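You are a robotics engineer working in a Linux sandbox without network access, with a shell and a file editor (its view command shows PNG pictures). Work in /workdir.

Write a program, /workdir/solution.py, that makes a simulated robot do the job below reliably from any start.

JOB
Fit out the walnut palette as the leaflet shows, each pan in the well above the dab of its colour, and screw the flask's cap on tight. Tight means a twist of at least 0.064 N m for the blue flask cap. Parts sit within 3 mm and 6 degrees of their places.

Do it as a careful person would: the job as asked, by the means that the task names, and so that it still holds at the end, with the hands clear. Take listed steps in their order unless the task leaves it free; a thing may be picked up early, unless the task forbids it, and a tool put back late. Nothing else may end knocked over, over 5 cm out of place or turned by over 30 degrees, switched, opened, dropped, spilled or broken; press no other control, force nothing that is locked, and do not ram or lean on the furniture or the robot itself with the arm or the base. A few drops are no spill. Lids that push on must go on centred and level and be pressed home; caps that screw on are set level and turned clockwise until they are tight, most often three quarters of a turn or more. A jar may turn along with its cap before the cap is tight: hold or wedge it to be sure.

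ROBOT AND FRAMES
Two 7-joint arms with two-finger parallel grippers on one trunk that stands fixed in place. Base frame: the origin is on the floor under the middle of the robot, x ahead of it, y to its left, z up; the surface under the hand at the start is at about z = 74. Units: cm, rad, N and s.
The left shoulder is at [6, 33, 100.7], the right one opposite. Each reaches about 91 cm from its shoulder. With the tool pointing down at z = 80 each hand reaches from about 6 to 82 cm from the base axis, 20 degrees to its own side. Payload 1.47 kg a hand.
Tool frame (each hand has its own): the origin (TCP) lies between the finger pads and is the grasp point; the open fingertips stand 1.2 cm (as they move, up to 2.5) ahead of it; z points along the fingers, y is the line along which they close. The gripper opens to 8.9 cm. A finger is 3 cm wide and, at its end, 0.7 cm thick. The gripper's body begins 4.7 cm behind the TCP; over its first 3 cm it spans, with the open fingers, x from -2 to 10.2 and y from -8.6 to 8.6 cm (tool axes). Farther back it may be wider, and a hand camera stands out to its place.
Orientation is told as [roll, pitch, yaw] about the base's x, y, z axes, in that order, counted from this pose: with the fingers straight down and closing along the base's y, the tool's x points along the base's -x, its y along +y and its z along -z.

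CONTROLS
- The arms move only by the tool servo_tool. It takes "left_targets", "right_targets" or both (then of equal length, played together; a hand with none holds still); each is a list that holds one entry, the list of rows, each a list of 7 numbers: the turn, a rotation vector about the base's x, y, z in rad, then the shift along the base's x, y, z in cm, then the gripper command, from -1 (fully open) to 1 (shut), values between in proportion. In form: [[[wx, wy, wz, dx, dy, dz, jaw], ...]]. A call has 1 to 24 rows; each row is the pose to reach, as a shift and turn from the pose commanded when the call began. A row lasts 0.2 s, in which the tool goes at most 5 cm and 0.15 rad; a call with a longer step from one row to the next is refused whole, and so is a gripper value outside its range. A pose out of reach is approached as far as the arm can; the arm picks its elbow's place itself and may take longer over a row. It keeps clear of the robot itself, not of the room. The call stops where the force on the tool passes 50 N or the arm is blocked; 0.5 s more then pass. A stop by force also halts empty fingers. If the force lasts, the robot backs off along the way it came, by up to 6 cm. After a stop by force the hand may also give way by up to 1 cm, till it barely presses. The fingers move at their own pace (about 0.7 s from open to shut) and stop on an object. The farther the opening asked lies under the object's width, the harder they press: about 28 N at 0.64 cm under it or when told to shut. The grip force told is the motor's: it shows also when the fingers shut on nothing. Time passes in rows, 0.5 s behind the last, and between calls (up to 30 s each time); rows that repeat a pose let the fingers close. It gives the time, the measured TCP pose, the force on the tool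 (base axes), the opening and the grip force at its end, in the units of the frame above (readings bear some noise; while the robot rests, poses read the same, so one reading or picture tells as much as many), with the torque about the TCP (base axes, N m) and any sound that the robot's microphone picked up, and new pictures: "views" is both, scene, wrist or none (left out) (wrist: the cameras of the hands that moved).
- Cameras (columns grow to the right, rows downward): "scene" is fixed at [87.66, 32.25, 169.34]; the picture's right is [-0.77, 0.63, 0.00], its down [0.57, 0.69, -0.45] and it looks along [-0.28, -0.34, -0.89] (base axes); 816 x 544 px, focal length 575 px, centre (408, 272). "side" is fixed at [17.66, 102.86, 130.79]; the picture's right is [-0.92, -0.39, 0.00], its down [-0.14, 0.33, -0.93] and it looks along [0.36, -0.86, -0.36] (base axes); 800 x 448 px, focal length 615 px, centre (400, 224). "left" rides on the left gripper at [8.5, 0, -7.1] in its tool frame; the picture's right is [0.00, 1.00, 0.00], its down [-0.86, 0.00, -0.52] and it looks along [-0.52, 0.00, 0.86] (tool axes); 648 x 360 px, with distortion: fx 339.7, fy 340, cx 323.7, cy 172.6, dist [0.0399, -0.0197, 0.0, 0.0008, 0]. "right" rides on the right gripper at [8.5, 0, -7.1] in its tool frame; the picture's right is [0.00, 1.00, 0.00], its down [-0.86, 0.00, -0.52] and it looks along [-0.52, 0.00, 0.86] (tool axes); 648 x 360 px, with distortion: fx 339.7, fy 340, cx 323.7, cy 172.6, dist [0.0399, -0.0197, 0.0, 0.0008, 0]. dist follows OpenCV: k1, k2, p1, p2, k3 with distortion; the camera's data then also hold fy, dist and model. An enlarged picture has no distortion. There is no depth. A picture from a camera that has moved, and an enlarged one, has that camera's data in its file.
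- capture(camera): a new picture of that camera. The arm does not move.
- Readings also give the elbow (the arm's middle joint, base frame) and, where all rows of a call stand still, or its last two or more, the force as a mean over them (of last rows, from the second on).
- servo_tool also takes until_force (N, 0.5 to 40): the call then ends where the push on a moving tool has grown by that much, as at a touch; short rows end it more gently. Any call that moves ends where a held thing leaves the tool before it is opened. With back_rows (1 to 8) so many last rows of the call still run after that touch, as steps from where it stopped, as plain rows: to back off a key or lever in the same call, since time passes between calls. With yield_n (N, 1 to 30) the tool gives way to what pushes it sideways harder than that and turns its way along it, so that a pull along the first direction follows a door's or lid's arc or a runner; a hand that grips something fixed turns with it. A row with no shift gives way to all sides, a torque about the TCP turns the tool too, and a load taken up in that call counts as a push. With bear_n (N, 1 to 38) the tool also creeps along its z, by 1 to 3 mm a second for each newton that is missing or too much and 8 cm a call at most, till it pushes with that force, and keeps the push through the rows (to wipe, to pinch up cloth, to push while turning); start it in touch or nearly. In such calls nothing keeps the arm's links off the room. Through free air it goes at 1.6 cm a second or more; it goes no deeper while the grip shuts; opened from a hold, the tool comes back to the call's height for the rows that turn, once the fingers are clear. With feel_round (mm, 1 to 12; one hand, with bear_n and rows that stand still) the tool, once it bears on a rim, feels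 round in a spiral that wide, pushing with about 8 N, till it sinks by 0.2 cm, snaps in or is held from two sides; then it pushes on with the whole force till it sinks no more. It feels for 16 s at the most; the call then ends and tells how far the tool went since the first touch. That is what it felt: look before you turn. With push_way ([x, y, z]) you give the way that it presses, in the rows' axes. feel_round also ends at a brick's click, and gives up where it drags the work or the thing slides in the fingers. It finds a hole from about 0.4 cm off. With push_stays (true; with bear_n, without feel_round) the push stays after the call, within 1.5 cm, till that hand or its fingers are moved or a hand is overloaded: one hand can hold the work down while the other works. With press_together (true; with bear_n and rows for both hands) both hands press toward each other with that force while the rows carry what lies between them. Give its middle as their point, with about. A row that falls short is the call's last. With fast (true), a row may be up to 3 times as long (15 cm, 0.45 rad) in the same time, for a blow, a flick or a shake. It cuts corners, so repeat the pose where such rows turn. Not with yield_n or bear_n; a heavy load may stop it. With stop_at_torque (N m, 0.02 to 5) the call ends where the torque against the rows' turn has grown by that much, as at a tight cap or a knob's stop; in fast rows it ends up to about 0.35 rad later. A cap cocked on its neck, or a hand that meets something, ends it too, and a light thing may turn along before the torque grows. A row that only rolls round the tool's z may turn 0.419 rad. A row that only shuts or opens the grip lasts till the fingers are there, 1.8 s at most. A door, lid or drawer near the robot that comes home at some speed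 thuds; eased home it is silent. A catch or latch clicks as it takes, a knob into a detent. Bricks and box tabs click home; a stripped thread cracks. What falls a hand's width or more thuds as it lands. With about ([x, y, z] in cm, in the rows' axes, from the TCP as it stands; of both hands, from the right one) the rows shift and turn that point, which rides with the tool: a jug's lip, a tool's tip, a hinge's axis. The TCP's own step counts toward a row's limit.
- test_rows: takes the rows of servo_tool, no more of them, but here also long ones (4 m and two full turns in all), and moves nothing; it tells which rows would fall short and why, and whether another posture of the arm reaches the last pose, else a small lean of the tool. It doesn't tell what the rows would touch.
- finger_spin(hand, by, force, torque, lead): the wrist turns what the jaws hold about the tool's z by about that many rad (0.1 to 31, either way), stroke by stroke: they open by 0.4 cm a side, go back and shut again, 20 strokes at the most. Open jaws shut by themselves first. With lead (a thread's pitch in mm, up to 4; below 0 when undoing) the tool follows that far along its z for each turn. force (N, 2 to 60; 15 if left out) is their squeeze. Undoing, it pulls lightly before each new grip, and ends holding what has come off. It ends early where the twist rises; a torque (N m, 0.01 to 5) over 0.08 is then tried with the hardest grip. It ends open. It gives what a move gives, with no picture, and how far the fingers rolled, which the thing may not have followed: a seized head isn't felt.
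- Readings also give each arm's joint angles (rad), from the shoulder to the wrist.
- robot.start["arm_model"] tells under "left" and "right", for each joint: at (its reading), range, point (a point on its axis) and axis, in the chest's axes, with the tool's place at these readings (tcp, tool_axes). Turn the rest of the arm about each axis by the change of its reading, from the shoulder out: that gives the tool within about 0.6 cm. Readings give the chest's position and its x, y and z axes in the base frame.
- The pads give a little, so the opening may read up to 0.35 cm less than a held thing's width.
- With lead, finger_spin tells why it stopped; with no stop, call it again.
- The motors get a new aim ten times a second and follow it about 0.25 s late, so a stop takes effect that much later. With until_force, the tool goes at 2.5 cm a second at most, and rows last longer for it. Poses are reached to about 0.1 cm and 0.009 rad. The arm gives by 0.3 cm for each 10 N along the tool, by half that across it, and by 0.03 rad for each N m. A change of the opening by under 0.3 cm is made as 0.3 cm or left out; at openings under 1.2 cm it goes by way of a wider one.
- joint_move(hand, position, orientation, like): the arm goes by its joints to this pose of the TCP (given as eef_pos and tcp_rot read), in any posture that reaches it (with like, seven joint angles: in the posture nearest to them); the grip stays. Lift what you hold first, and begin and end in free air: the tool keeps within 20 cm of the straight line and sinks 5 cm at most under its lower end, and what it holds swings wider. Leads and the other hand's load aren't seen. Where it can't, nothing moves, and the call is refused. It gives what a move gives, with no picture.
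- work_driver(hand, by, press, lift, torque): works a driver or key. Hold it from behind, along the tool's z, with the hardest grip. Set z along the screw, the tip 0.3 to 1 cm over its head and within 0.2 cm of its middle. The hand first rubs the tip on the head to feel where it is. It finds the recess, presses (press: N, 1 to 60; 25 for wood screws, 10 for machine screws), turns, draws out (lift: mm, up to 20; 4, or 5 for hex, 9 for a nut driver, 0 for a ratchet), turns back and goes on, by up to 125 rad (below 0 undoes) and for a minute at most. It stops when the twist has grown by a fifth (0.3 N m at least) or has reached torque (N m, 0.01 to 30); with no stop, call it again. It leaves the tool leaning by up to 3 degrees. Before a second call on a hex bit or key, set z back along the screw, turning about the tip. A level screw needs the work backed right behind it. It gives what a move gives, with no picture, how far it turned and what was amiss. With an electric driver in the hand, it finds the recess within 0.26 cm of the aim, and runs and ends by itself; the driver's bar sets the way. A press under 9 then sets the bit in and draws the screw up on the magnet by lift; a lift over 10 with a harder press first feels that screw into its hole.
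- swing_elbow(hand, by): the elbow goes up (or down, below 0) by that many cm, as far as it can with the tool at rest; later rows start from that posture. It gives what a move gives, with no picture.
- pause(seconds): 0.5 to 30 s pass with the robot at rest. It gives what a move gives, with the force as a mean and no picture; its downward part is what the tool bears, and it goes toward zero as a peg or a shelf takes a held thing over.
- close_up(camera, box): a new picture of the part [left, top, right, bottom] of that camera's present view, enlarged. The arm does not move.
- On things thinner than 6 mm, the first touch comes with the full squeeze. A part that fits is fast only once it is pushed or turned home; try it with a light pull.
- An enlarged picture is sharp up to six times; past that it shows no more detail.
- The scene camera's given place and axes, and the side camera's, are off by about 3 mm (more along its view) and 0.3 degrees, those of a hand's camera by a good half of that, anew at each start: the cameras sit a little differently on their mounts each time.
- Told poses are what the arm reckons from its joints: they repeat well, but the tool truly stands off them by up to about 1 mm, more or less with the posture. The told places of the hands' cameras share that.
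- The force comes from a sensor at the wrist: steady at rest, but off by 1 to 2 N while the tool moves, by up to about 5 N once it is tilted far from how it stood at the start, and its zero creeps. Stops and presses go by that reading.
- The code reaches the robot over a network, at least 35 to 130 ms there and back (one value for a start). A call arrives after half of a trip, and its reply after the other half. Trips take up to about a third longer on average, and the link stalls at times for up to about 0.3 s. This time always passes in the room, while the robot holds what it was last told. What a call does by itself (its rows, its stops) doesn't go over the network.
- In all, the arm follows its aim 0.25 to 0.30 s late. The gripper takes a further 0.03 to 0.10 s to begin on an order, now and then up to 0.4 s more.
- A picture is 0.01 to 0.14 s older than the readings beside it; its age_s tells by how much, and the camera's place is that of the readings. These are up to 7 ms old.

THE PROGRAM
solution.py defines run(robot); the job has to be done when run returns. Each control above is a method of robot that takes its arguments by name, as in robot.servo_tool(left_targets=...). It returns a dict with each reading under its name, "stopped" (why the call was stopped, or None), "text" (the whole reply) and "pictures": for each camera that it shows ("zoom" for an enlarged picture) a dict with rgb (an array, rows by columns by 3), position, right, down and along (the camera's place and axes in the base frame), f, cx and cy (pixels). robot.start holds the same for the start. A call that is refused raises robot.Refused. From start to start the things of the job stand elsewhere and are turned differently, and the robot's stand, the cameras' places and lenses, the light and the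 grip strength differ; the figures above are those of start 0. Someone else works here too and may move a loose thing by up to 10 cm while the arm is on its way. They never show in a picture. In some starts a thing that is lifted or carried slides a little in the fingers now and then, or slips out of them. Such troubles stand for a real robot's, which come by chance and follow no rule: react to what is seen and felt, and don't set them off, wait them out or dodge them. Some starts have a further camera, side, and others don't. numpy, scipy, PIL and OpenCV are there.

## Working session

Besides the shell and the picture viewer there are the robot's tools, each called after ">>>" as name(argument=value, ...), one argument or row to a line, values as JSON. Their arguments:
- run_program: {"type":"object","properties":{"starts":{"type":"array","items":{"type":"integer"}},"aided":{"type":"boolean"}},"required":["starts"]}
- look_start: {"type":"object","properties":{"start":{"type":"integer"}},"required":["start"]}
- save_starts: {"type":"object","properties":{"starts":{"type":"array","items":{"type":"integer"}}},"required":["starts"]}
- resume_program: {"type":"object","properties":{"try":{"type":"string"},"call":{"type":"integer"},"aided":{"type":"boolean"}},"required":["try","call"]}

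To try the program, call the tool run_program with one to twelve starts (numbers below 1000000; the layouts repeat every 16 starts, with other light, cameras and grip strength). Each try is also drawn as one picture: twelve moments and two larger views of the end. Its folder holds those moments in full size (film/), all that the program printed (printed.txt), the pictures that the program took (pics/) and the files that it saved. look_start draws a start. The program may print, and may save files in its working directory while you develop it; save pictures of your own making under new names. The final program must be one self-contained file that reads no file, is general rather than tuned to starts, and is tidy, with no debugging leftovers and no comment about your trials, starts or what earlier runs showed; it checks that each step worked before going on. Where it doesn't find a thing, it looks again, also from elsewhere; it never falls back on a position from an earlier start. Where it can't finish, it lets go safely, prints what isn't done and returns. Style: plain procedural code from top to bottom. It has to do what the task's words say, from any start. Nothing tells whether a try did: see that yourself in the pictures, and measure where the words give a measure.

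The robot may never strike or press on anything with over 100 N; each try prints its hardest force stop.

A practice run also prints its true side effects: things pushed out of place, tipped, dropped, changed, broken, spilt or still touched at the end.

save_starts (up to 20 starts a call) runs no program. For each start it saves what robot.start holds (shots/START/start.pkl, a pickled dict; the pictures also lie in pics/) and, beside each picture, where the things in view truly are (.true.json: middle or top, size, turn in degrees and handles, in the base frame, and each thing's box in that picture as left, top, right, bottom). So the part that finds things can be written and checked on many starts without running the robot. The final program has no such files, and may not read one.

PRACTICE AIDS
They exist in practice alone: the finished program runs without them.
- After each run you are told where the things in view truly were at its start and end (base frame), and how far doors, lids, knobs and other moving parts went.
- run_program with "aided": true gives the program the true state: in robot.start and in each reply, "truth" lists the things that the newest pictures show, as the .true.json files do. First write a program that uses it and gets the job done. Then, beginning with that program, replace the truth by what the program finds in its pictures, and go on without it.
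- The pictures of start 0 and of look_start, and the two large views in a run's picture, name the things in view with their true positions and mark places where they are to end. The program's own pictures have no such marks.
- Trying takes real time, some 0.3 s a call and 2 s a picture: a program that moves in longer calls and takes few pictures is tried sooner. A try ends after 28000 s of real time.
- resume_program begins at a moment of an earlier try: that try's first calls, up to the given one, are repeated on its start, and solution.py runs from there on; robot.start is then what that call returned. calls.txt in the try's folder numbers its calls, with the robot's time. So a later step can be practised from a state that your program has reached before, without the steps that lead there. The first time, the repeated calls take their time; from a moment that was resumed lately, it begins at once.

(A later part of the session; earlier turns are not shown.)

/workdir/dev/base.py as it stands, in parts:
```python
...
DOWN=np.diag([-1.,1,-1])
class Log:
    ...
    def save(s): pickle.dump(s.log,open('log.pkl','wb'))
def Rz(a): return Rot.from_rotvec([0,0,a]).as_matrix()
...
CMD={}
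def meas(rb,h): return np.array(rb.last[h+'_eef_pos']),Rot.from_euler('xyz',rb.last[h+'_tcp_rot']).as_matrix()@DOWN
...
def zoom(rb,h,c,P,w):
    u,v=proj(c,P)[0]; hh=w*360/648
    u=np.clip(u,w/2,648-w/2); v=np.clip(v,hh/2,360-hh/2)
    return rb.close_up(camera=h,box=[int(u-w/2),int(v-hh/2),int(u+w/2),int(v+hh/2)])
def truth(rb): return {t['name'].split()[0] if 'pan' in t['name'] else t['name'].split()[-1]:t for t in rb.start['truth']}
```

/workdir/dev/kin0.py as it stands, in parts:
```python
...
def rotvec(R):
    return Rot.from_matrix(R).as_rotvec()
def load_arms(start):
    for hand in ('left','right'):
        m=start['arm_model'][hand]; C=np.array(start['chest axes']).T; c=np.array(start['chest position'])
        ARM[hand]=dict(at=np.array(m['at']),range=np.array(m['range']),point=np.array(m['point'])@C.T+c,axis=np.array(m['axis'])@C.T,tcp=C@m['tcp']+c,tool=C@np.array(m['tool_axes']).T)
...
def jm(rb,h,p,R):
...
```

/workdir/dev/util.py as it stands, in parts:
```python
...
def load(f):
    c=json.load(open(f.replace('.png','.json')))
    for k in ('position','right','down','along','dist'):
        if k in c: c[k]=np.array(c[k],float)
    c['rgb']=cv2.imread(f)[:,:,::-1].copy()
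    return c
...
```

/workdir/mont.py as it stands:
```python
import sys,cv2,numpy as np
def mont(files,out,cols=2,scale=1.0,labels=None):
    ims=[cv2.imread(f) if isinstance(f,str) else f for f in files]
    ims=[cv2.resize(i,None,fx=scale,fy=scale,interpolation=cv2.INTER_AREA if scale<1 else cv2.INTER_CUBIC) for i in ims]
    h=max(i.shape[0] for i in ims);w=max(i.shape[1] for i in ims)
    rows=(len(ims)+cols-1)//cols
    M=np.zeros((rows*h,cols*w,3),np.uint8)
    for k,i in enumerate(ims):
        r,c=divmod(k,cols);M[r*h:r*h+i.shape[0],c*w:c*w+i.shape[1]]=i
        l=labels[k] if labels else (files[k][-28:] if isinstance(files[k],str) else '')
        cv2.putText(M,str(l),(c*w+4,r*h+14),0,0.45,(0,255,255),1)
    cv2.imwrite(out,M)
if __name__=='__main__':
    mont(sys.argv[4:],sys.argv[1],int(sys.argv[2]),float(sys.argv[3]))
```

View /workdir/tmp/a.png

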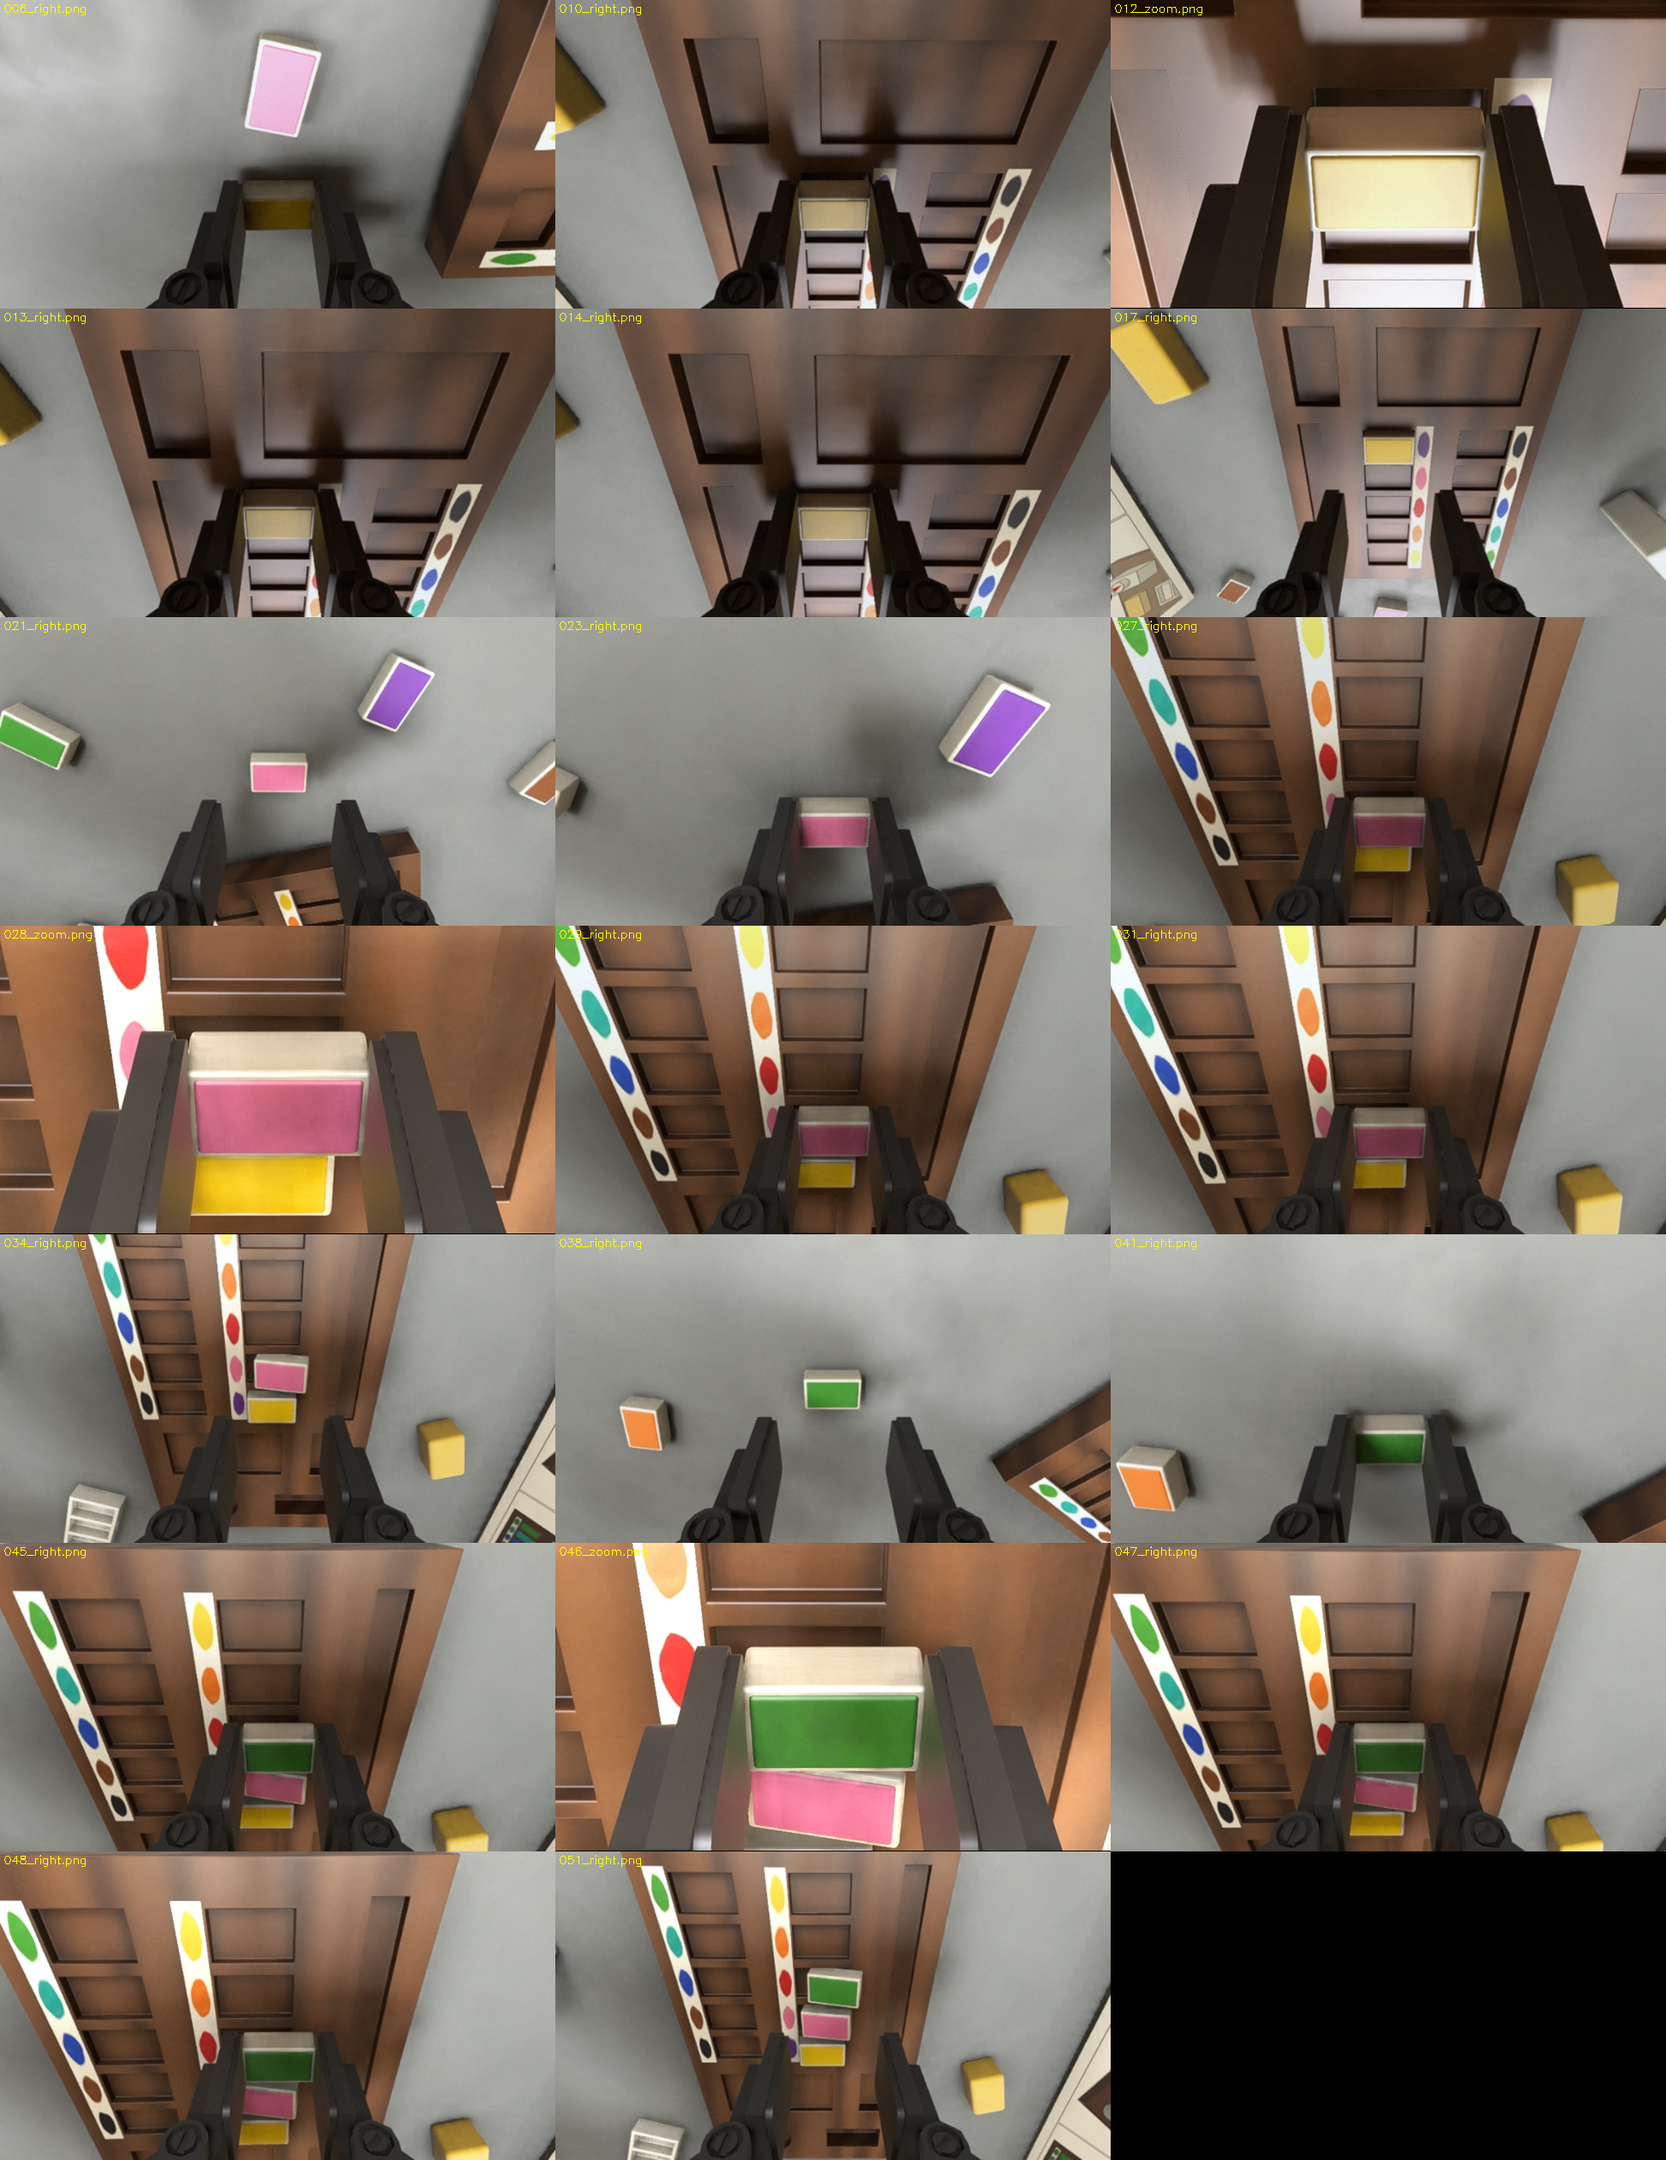

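```bash
cd /workdir/runs/006_start0/pics; python3 ../../../mont.py ../../../tmp/a.png 3 1 062_right.png 063_zoom.png 078_right.png 079_zoom.png 094_right.png 095_zoom.png 108_right.png 109_zoom.png 123_right.png 124_zoom.png 138_right.png 139_zoom.png 129_right.png 146_right.png 149_right.png
```

```text
(no output)
```

View /workdir/tmp/a.png

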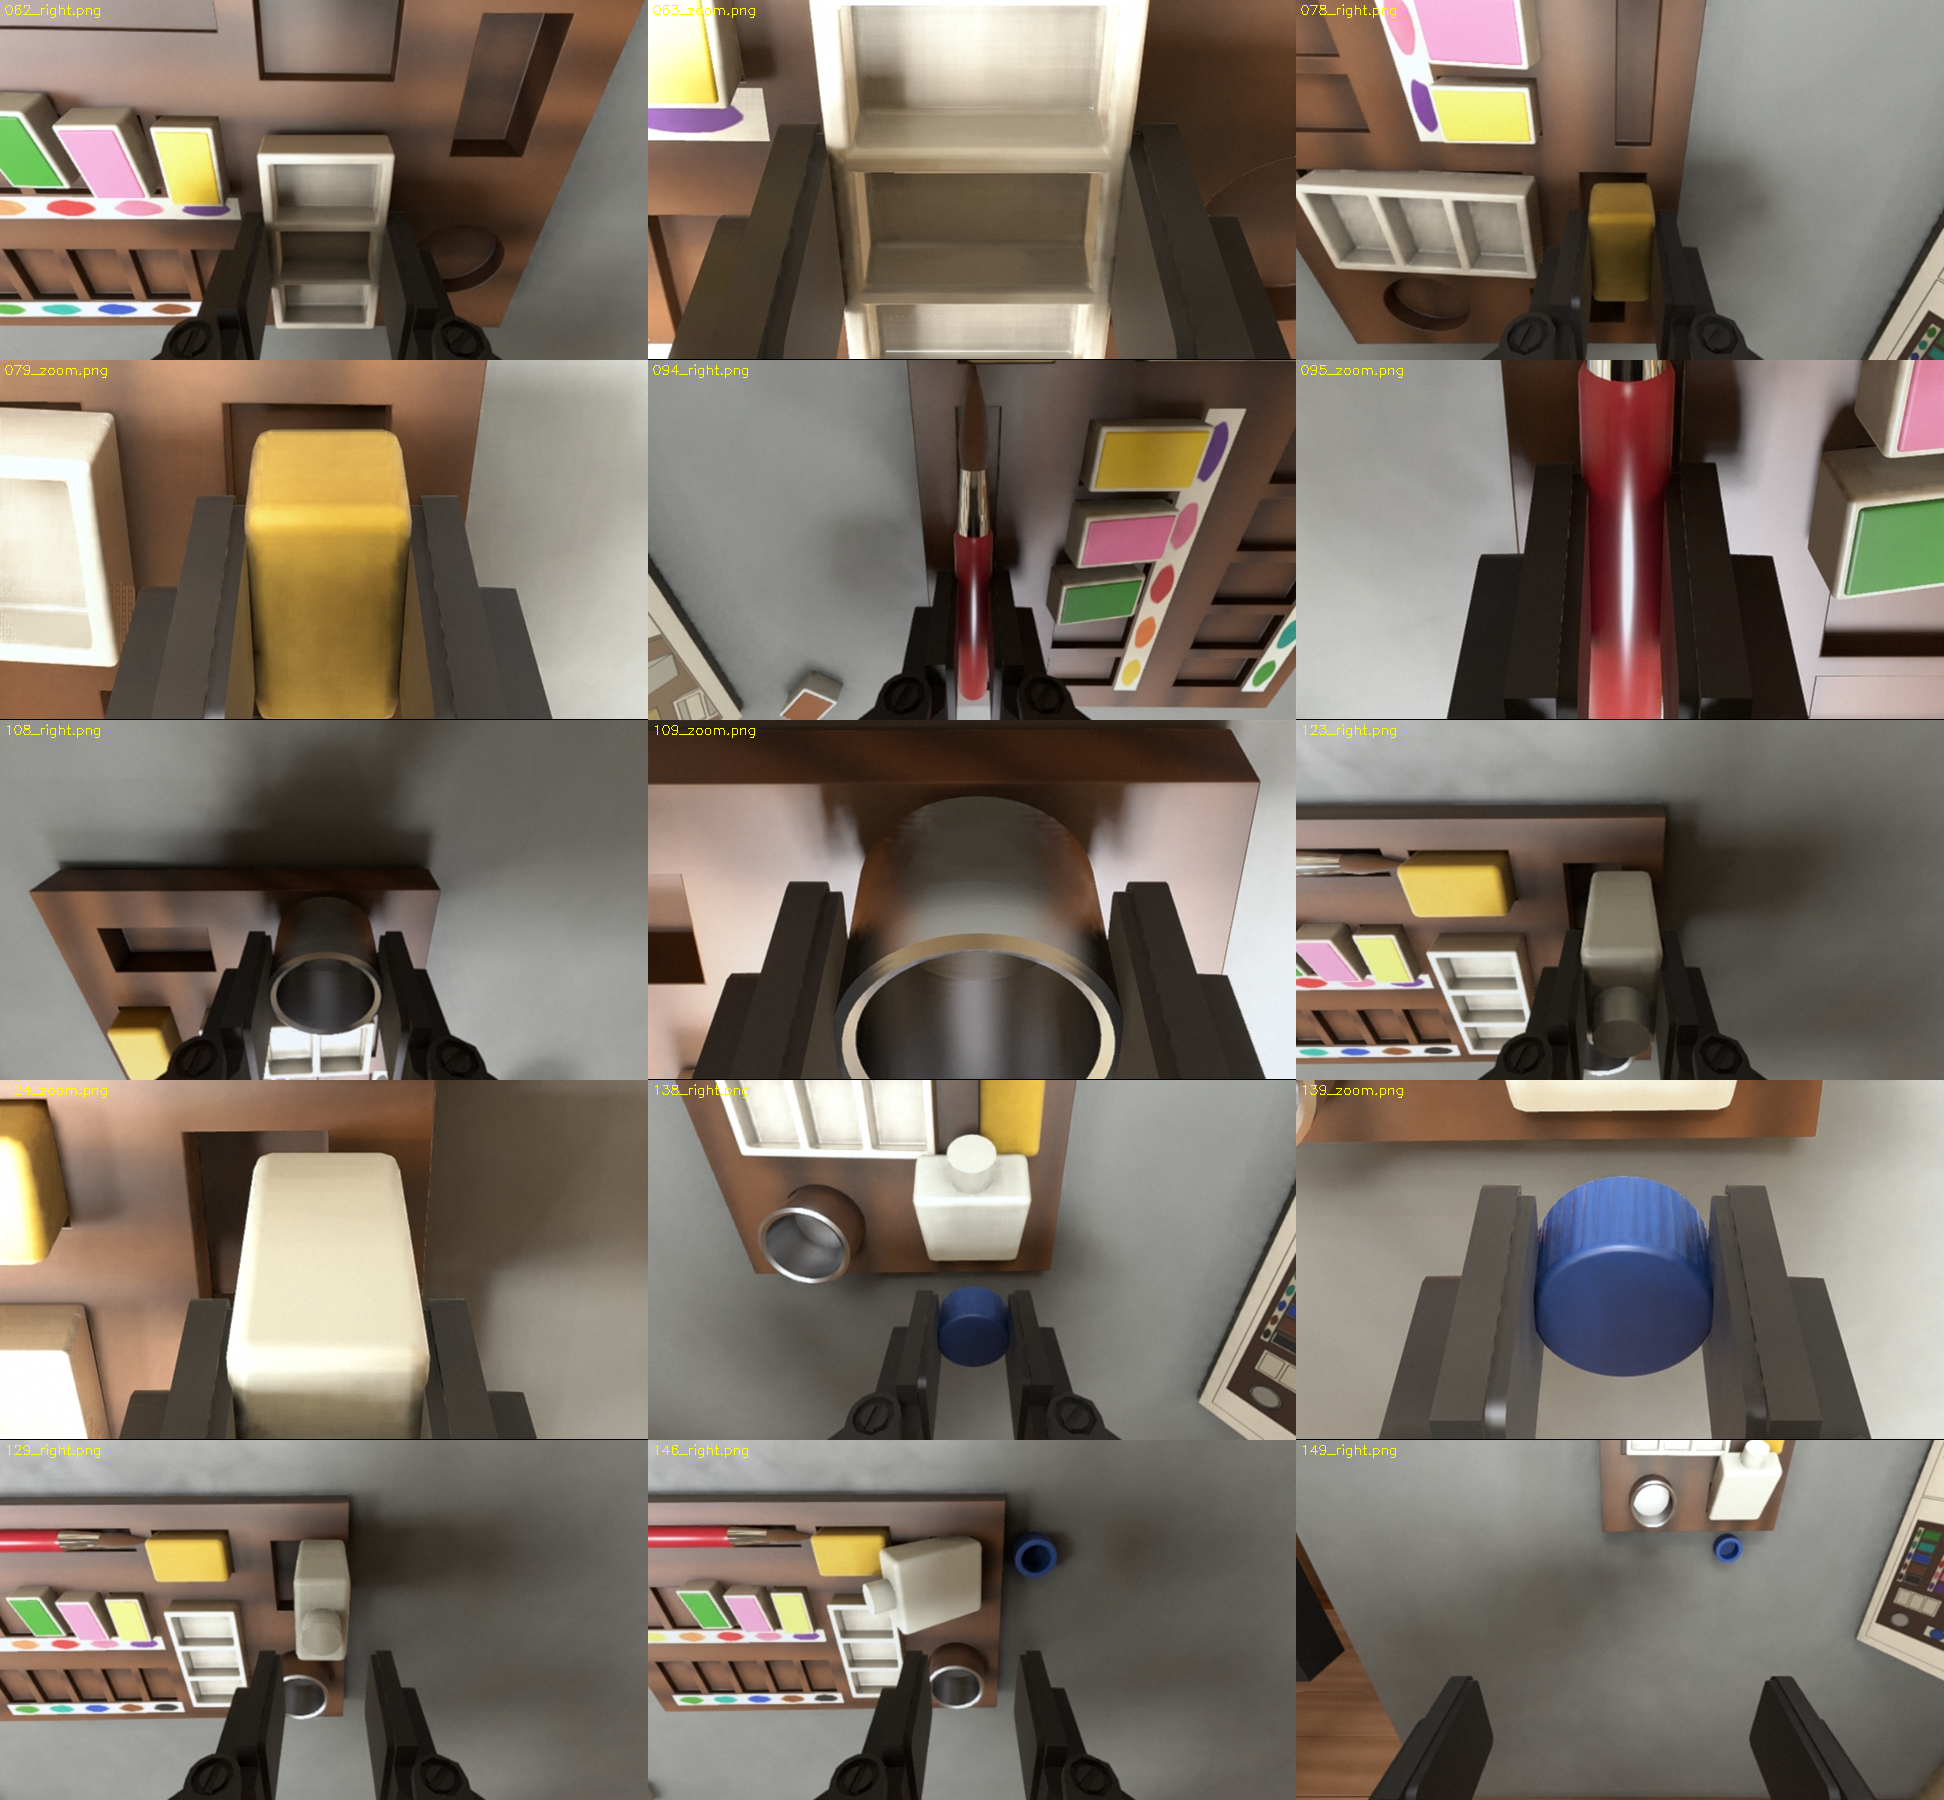

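```bash
cd /workdir; cat > dev/t4.py <<'E'
MOUNT_T=np.array([8.5,0,-7.1]); a=np.arcsin(0.5172); MOUNT_R=np.array([[0,1,0],[-np.cos(a),0,-np.sin(a)],[-np.sin(a),0,np.cos(a)]]).T
def tool_of(c):
    R=np.c_[c['right'],c['down'],c['along']]@MOUNT_R.T
    return c['position']-R@MOUNT_T,R
def run(robot):
    rb=Log(robot); T=truth(rb); load_arms(rb.start)
    rng=np.random.default_rng(0)
    try:
        h='right'
        for P,yaw in (([60,-12,82],np.pi/2),([72,-15,82],-np.pi/2)):
            jm(rb,h,P,Rz(yaw)@DOWN)
            p0,R0=tool_of(rb.capture(camera=h)['pictures'][h]); cum=np.zeros(6); m0=meas(rb,h)[0]
            print('start',p0,m0)
            seq=[[0,0,0,0,0,-1.5]]+[[0,0,0,0,0,0]]+[[0,0,0,.03,0,0]]*3+[[0,0,0,-.03,0,0]]*3+[[0,0,0,0,.03,0]]*3+[[0,0,0,0,-.06,0]]*2+[[0,0,.004,0,0,0]]*2+[[0,0,-.004,0,0,0]]*2+[[0,0,0,0,0,-.7],[0,0,0,0,0,.7],[0,0,0,0,0,-.7],[0,0,0,0,0,-.35]]
            for d in seq:
                d=np.array(d,float); cum+=d; n=max(1,int(abs(d[5])/0.17))
                r=rb.servo_tool(right_targets=[[[float(x) for x in d*(i+1)/n]+[-1] for i in range(n)]],views='wrist')
                p,R=tool_of(r['pictures'][h])
                print(d,'cam err',p-p0-cum[3:],rotvec(R@R0.T)-cum[:3],'read err',meas(rb,h)[0]-m0-cum[3:],r['t'])
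    finally: rb.save()
    print(' '*2500)
E
cat dev/base.py dev/kin0.py dev/t4.py > solution.py
```

```text
(no output)
```

>>> run_program(
  starts=[0],
  aided=true,
)

```text
start 0: the program ran to its end; ended at 55 s after 46 calls; force stops 0; side effects: none; picture: runs/007_start0/film.png
truly, at the start (base frame, cm): walnut palette middle [61.3, -14.7, 75.0], turned -90.0 degrees; yellow whole pan middle [56.8, 5.1, 74.6], turned -3.0 degrees; orange whole pan middle [42.4, 16.8, 74.6], turned -61.0 degrees; red whole pan middle [59.3, 19.5, 74.6], turned -145.0 degrees; pink whole pan middle [62.0, 4.8, 74.6], turned 75.0 degrees; purple whole pan middle [68.3, 7.6, 74.6], turned 143.0 degrees; green whole pan middle [51.0, 9.9, 74.6], turned 39.0 degrees; teal whole pan middle [71.2, 13.3, 74.6], turned 145.0 degrees; blue whole pan middle [40.2, 9.2, 74.6], turned 87.0 degrees; brown whole pan middle [76.1, 0.9, 74.6], turned -40.0 degrees; black whole pan middle [76.6, 27.5, 74.6], turned -137.0 degrees; china mixing dish middle [45.6, -28.6, 74.7], turned 156.0 degrees; blotting sponge middle [74.5, -19.2, 75.1], turned 107.0 degrees; steel water cup middle [60.4, -55.5, 75.6], turned 144.0 degrees; water flask middle [43.8, -7.4, 77.2], turned 46.0 degrees; travel brush middle [63.5, -39.6, 74.6], turned 43.0 degrees
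truly, at the end (base frame, cm): walnut palette middle [61.3, -14.7, 75.0], turned -90.0 degrees; yellow whole pan middle [56.8, 5.1, 74.6], turned -3.0 degrees; orange whole pan middle [42.4, 16.8, 74.6], turned -61.0 degrees; red whole pan middle [59.3, 19.5, 74.6], turned -145.0 degrees; pink whole pan middle [62.0, 4.8, 74.6], turned 75.0 degrees; purple whole pan middle [68.3, 7.6, 74.6], turned 143.0 degrees; green whole pan middle [51.0, 9.9, 74.6], turned 39.0 degrees; teal whole pan middle [71.2, 13.3, 74.6], turned 145.0 degrees; blue whole pan middle [40.2, 9.2, 74.6], turned 87.0 degrees; brown whole pan middle [76.1, 0.9, 74.6], turned -40.0 degrees; black whole pan middle [76.6, 27.5, 74.6], turned -137.0 degrees; china mixing dish middle [45.6, -28.6, 74.7], turned 156.0 degrees; blotting sponge middle [74.5, -19.2, 75.1], turned 107.0 degrees; steel water cup middle [60.4, -55.5, 75.6], turned 144.0 degrees; water flask middle [43.8, -7.4, 77.2], turned 46.0 degrees; travel brush middle [63.5, -39.6, 74.6], turned 43.0 degrees
```

```bash
cd /workdir; cat runs/007_start0/printed.txt | grep -v '^jm' | cut -c1-200
```

```text
start [ 59.937 -11.967  82.016] [ 60.01 -11.99  82.  ]
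[ 0.   0.   0.   0.   0.  -1.5] cam err [ 0.023 -0.01   0.001] [0.    0.001 0.   ] read err [ 0.03  0.02 -0.01] 8.3
[0. 0. 0. 0. 0. 0.] cam err [0.026 0.001 0.041] [0. 0. 0.] read err [0.03 0.02 0.03] 9.2
[0.   0.   0.   0.03 0.   0.  ] cam err [-0.005 -0.009  0.031] [0. 0. 0.] read err [0.   0.02 0.02] 10.1
[0.   0.   0.   0.03 0.   0.  ] cam err [-0.035 -0.009  0.031] [0. 0. 0.] read err [-0.03  0.02  0.02] 11.0
[0.   0.   0.   0.03 0.   0.  ] cam err [-0.065 -0.009  0.031] [0. 0. 0.] read err [-0.06  0.02  0.02] 11.9
[ 0.    0.    0.   -0.03  0.    0.  ] cam err [-0.035 -0.009  0.031] [0. 0. 0.] read err [-0.03  0.02  0.02] 12.8
[ 0.    0.    0.   -0.03  0.    0.  ] cam err [-0.005  0.001  0.031] [0. 0. 0.] read err [0.   0.02 0.02] 13.7
[ 0.    0.    0.   -0.03  0.    0.  ] cam err [0.025 0.001 0.031] [0. 0. 0.] read err [0.03 0.02 0.02] 14.6
[0.   0.   0.   0.   0.03 0.  ] cam err [ 0.025 -0.029  0.031] [0. 0. 0.] read err [ 0.03 -0.01  0.02] 15.5
[0.   0.   0.   0.   0.03 0.  ] cam err [ 0.025 -0.059  0.031] [0. 0. 0.] read err [ 0.03 -0.04  0.02] 16.4
[0.   0.   0.   0.   0.03 0.  ] cam err [-0.022 -0.041  0.02 ] [-0. -0.  0.] read err [-0.06 -0.    0.01] 17.2
[ 0.    0.    0.    0.   -0.06  0.  ] cam err [-0.022  0.009  0.01 ] [-0.  0.  0.] read err [-0.05  0.05  0.  ] 18.1
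[ 0.    0.    0.    0.   -0.06  0.  ] cam err [ 0.027 -0.09   0.032] [0. 0. 0.] read err [-0.01 -0.05  0.04] 19.0
[0.    0.    0.004 0.    0.    0.   ] cam err [ 0.015 -0.08   0.041] [ 0.     0.    -0.004] read err [-0.02 -0.04  0.04] 19.9
[0.    0.    0.004 0.    0.    0.   ] cam err [ 0.015 -0.08   0.041] [ 0.     0.001 -0.008] read err [-0.02 -0.04  0.04] 20.8
[ 0.     0.    -0.004  0.     0.     0.   ] cam err [ 0.015 -0.08   0.041] [ 0.     0.001 -0.004] read err [-0.02 -0.04  0.04] 21.7
[ 0.     0.    -0.004  0.     0.     0.   ] cam err [ 0.015 -0.08   0.041] [0. 0. 0.] read err [-0.02 -0.04  0.04] 22.6
[ 0.   0.   0.   0.   0.  -0.7] cam err [ 0.012 -0.08  -0.009] [0.    0.001 0.   ] read err [ 0.01 -0.04 -0.03] 24.1
[0.  0.  0.  0.  0.  0.7] cam err [ 0.005 -0.101  0.04 ] [-0.  0.  0.] read err [ 0.   -0.05  0.02] 25.6
[ 0.   0.   0.   0.   0.  -0.7] cam err [-0.04  -0.051 -0.01 ] [-0.     0.001  0.001] read err [-0.05 -0.04 -0.02] 27.1
[ 0.    0.    0.    0.    0.   -0.35] cam err [-0.017 -0.051  0.04 ] [-0.     0.     0.001] read err [-0.03 -0.03  0.03] 28.2
start [ 71.99  -15.003  82.043] [ 72.03 -15.01  82.05]
[ 0.   0.   0.   0.   0.  -1.5] cam err [-0.009  0.008 -0.077] [-0.     0.    -0.001] read err [-0.02  0.   -0.08] 35.1
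[0. 0. 0. 0. 0. 0.] cam err [ 0.006  0.008 -0.038] [-0.    -0.    -0.001] read err [-0.01  0.   -0.04] 36.0
[0.   0.   0.   0.03 0.   0.  ] cam err [-0.025  0.009 -0.047] [-0.    -0.    -0.001] read err [-0.04  0.   -0.05] 36.9
[0.   0.   0.   0.03 0.   0.  ] cam err [-0.055  0.008 -0.038] [-0.    -0.    -0.001] read err [-0.07  0.   -0.04] 37.8
[0.   0.   0.   0.03 0.   0.  ] cam err [-0.084  0.008 -0.038] [-0.    -0.    -0.001] read err [-0.1   0.   -0.04] 38.7
[ 0.    0.    0.   -0.03  0.    0.  ] cam err [-0.055  0.008 -0.048] [-0.    -0.    -0.001] read err [-0.07  0.   -0.05] 39.6
[ 0.    0.    0.   -0.03  0.    0.  ] cam err [-0.025  0.008 -0.038] [-0.    -0.    -0.001] read err [-0.04  0.   -0.05] 40.5
[ 0.    0.    0.   -0.03  0.    0.  ] cam err [ 0.005  0.009 -0.047] [-0.    -0.    -0.001] read err [-0.01  0.   -0.05] 41.4
[0.   0.   0.   0.   0.03 0.  ] cam err [ 0.005 -0.022 -0.048] [-0.    -0.    -0.001] read err [-0.01 -0.03 -0.05] 42.2
[0.   0.   0.   0.   0.03 0.  ] cam err [-0.068  0.028  0.002] [-0.    -0.001 -0.   ] read err [-0.06  0.   -0.06] 43.1
[0.   0.   0.   0.   0.03 0.  ] cam err [-0.012  0.036 -0.045] [-0.001  0.001 -0.001] read err [-0.02  0.01 -0.09] 44.0
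[ 0.    0.    0.    0.   -0.06  0.  ] cam err [-0.015 -0.041 -0.057] [-0.    -0.    -0.001] read err [-0.02 -0.05 -0.08] 44.9
[ 0.    0.    0.    0.   -0.06  0.  ] cam err [-0.024  0.038 -0.057] [-0.    -0.    -0.001] read err [-0.03  0.03 -0.08] 45.8
[0.    0.    0.004 0.    0.    0.   ] cam err [-0.025  0.038 -0.057] [-0.    -0.    -0.005] read err [-0.03  0.03 -0.08] 46.7
[0.    0.    0.004 0.    0.    0.   ] cam err [-0.009  0.03  -0.07 ] [-0. -0.  0.] read err [-0.03  0.02 -0.08] 47.6
[ 0.     0.    -0.004  0.     0.     0.   ] cam err [-0.011  0.039 -0.068] [-0.     0.     0.004] read err [-0.03  0.03 -0.08] 48.5
[ 0.     0.    -0.004  0.     0.     0.   ] cam err [ 0.004  0.048 -0.048] [-0.    -0.    -0.001] read err [-0.03  0.03 -0.08] 49.4
[ 0.   0.   0.   0.   0.  -0.7] cam err [-0.014 -0.002 -0.038] [-0.    -0.    -0.001] read err [-0.05 -0.02 -0.02] 50.9
[0.  0.  0.  0.  0.  0.7] cam err [-0.043 -0.013 -0.005] [-0. -0. -0.] read err [-0.06  0.   -0.03] 52.4
[ 0.   0.   0.   0.   0.  -0.7] cam err [-0.047 -0.023 -0.057] [-0.     0.    -0.001] read err [-0.05  0.   -0.07] 53.8
[ 0.    0.    0.    0.    0.   -0.35] cam err [-0.037 -0.003 -0.016] [-0.  0. -0.] read err [-0.03  0.   -0.04] 54.9
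                                                                                                                                                                                                        
```

>>> save_starts(
  starts=[16,17,18,19,20,21,22,23,24,25,26,27,28,29,30,31,32,33,34,35],
)

```text
shots/16: start.pkl, pics/000_scene.true.json, pics/000_right.true.json, pics/000_left.true.json, pics/000_side.true.json
shots/17: start.pkl, pics/000_scene.true.json, pics/000_right.true.json, pics/000_left.true.json, pics/000_side.true.json
shots/18: start.pkl, pics/000_scene.true.json, pics/000_right.true.json, pics/000_left.true.json, pics/000_side.true.json
shots/19: start.pkl, pics/000_scene.true.json, pics/000_right.true.json, pics/000_left.true.json, pics/000_side.true.json
shots/20: start.pkl, pics/000_scene.true.json, pics/000_right.true.json, pics/000_left.true.json, pics/000_side.true.json
shots/21: start.pkl, pics/000_scene.true.json, pics/000_right.true.json, pics/000_left.true.json, pics/000_side.true.json
shots/22: start.pkl, pics/000_scene.true.json, pics/000_right.true.json, pics/000_left.true.json, pics/000_side.true.json
shots/23: start.pkl, pics/000_scene.true.json, pics/000_right.true.json, pics/000_left.true.json, pics/000_side.true.json
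shots/24: start.pkl, pics/000_scene.true.json, pics/000_right.true.json, pics/000_left.true.json, pics/000_side.true.json
shots/25: start.pkl, pics/000_scene.true.json, pics/000_right.true.json, pics/000_left.true.json, pics/000_side.true.json
shots/26: start.pkl, pics/000_scene.true.json, pics/000_right.true.json, pics/000_left.true.json, pics/000_side.true.json
shots/27: start.pkl, pics/000_scene.true.json, pics/000_right.true.json, pics/000_left.true.json, pics/000_side.true.json
shots/28: start.pkl, pics/000_scene.true.json, pics/000_right.true.json, pics/000_left.true.json, pics/000_side.true.json
shots/29: start.pkl, pics/000_scene.true.json, pics/000_right.true.json, pics/000_left.true.json, pics/000_side.true.json
shots/30: start.pkl, pics/000_scene.true.json, pics/000_right.true.json, pics/000_left.true.json, pics/000_side.true.json
shots/31: start.pkl, pics/000_scene.true.json, pics/000_right.true.json, pics/000_left.true.json, pics/000_side.true.json
shots/32: start.pkl, pics/000_scene.true.json, pics/000_right.true.json, pics/000_left.true.json, pics/000_side.true.json
shots/33: start.pkl, pics/000_scene.true.json, pics/000_right.true.json, pics/000_left.true.json, pics/000_side.true.json
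shots/34: start.pkl, pics/000_scene.true.json, pics/000_right.true.json, pics/000_left.true.json, pics/000_side.true.json
shots/35: start.pkl, pics/000_scene.true.json, pics/000_right.true.json, pics/000_left.true.json, pics/000_side.true.json
```

```bash
cd /workdir; python3 - <<'E'
import json,glob
for s in (0,16,32,3,19):
    T={t['name']:t for f in glob.glob(f'shots/{s}/pics/*.true.json') for t in json.load(open(f))['things']}
    print(s,[(T[n]['centre'],T[n]['yaw']) for n in ('walnut palette','red whole pan','water flask')])
E
cat > dev/t5.py <<'E'
def run(robot):
    rb=Log(robot); T=truth(rb); load_arms(rb.start)
    rng=np.random.default_rng(int(rb.start['left_eef_pos'][0]*100))
    try:
        jm(rb,'left',[30,40,106],Rz(0.35)@DOWN); rb.capture(camera='left')
        for h,s in (('right',-1),('left',1)):
            if h=='right': jm(rb,h,[30,-40,106],Rz(-0.35)@DOWN); rb.capture(camera=h)
            for p,yaw in (([33,s*13,106],0),([56,s*22,106],s*np.pi/2),([56,s*8,106],-s*np.pi/2),([56,s*42,106],-s*np.pi/2)):
                if jm(rb,h,p,Rz(yaw)@DOWN): rb.capture(camera=h)
            names=[n for n in T if n!='palette' and s*T[n]['centre'][1]>-5 and np.hypot(T[n]['centre'][0]-6,T[n]['centre'][1]-s*33)<68 and ((s>0)==(T[n]['size'][0]==1.9))]
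            for n in rng.permutation(names)[:3 if s<0 else 2]:
                P=np.array(T[n]['centre']); az=np.arctan2(P[1]-s*33,P[0]-6)
                if jm(rb,h,[P[0],P[1],T[n]['foot_top_z'][1]+9],Rz(az+rng.choice([-1,1])*rng.uniform(.5,1.7))@DOWN):
                    c=rb.capture(camera=h)['pictures'][h]
                    zoom(rb,h,c,P,300)
                    jm(rb,h,[P[0],P[1],95],CMD[h][1])
            jm(rb,h,[30,s*40,106],Rz(s*0.35)@DOWN)
    finally: rb.save()
    print(' '*2500)
E
cat dev/base.py dev/kin0.py dev/t5.py > solution.py
```

```text
0 [([61.3, -14.7, 75.0], -90.0), ([59.3, 19.5, 74.6], -145.0), ([43.8, -7.4, 77.2], 46.0)]
16 [([61.3, -14.7, 75.0], -90.0), ([59.3, 19.5, 74.6], -145.0), ([43.8, -7.4, 77.2], 46.0)]
32 [([61.3, -14.7, 75.0], -90.0), ([59.3, 19.5, 74.6], -145.0), ([43.8, -7.4, 77.2], 46.0)]
3 [([65.3, 5.2, 75.0], -91.0), ([49.6, 27.2, 74.6], -106.0), ([80.1, -26.4, 77.2], -56.0)]
19 [([65.3, 5.2, 75.0], -91.0), ([49.6, 27.2, 74.6], -106.0), ([80.1, -26.3, 77.2], -56.0)]
```

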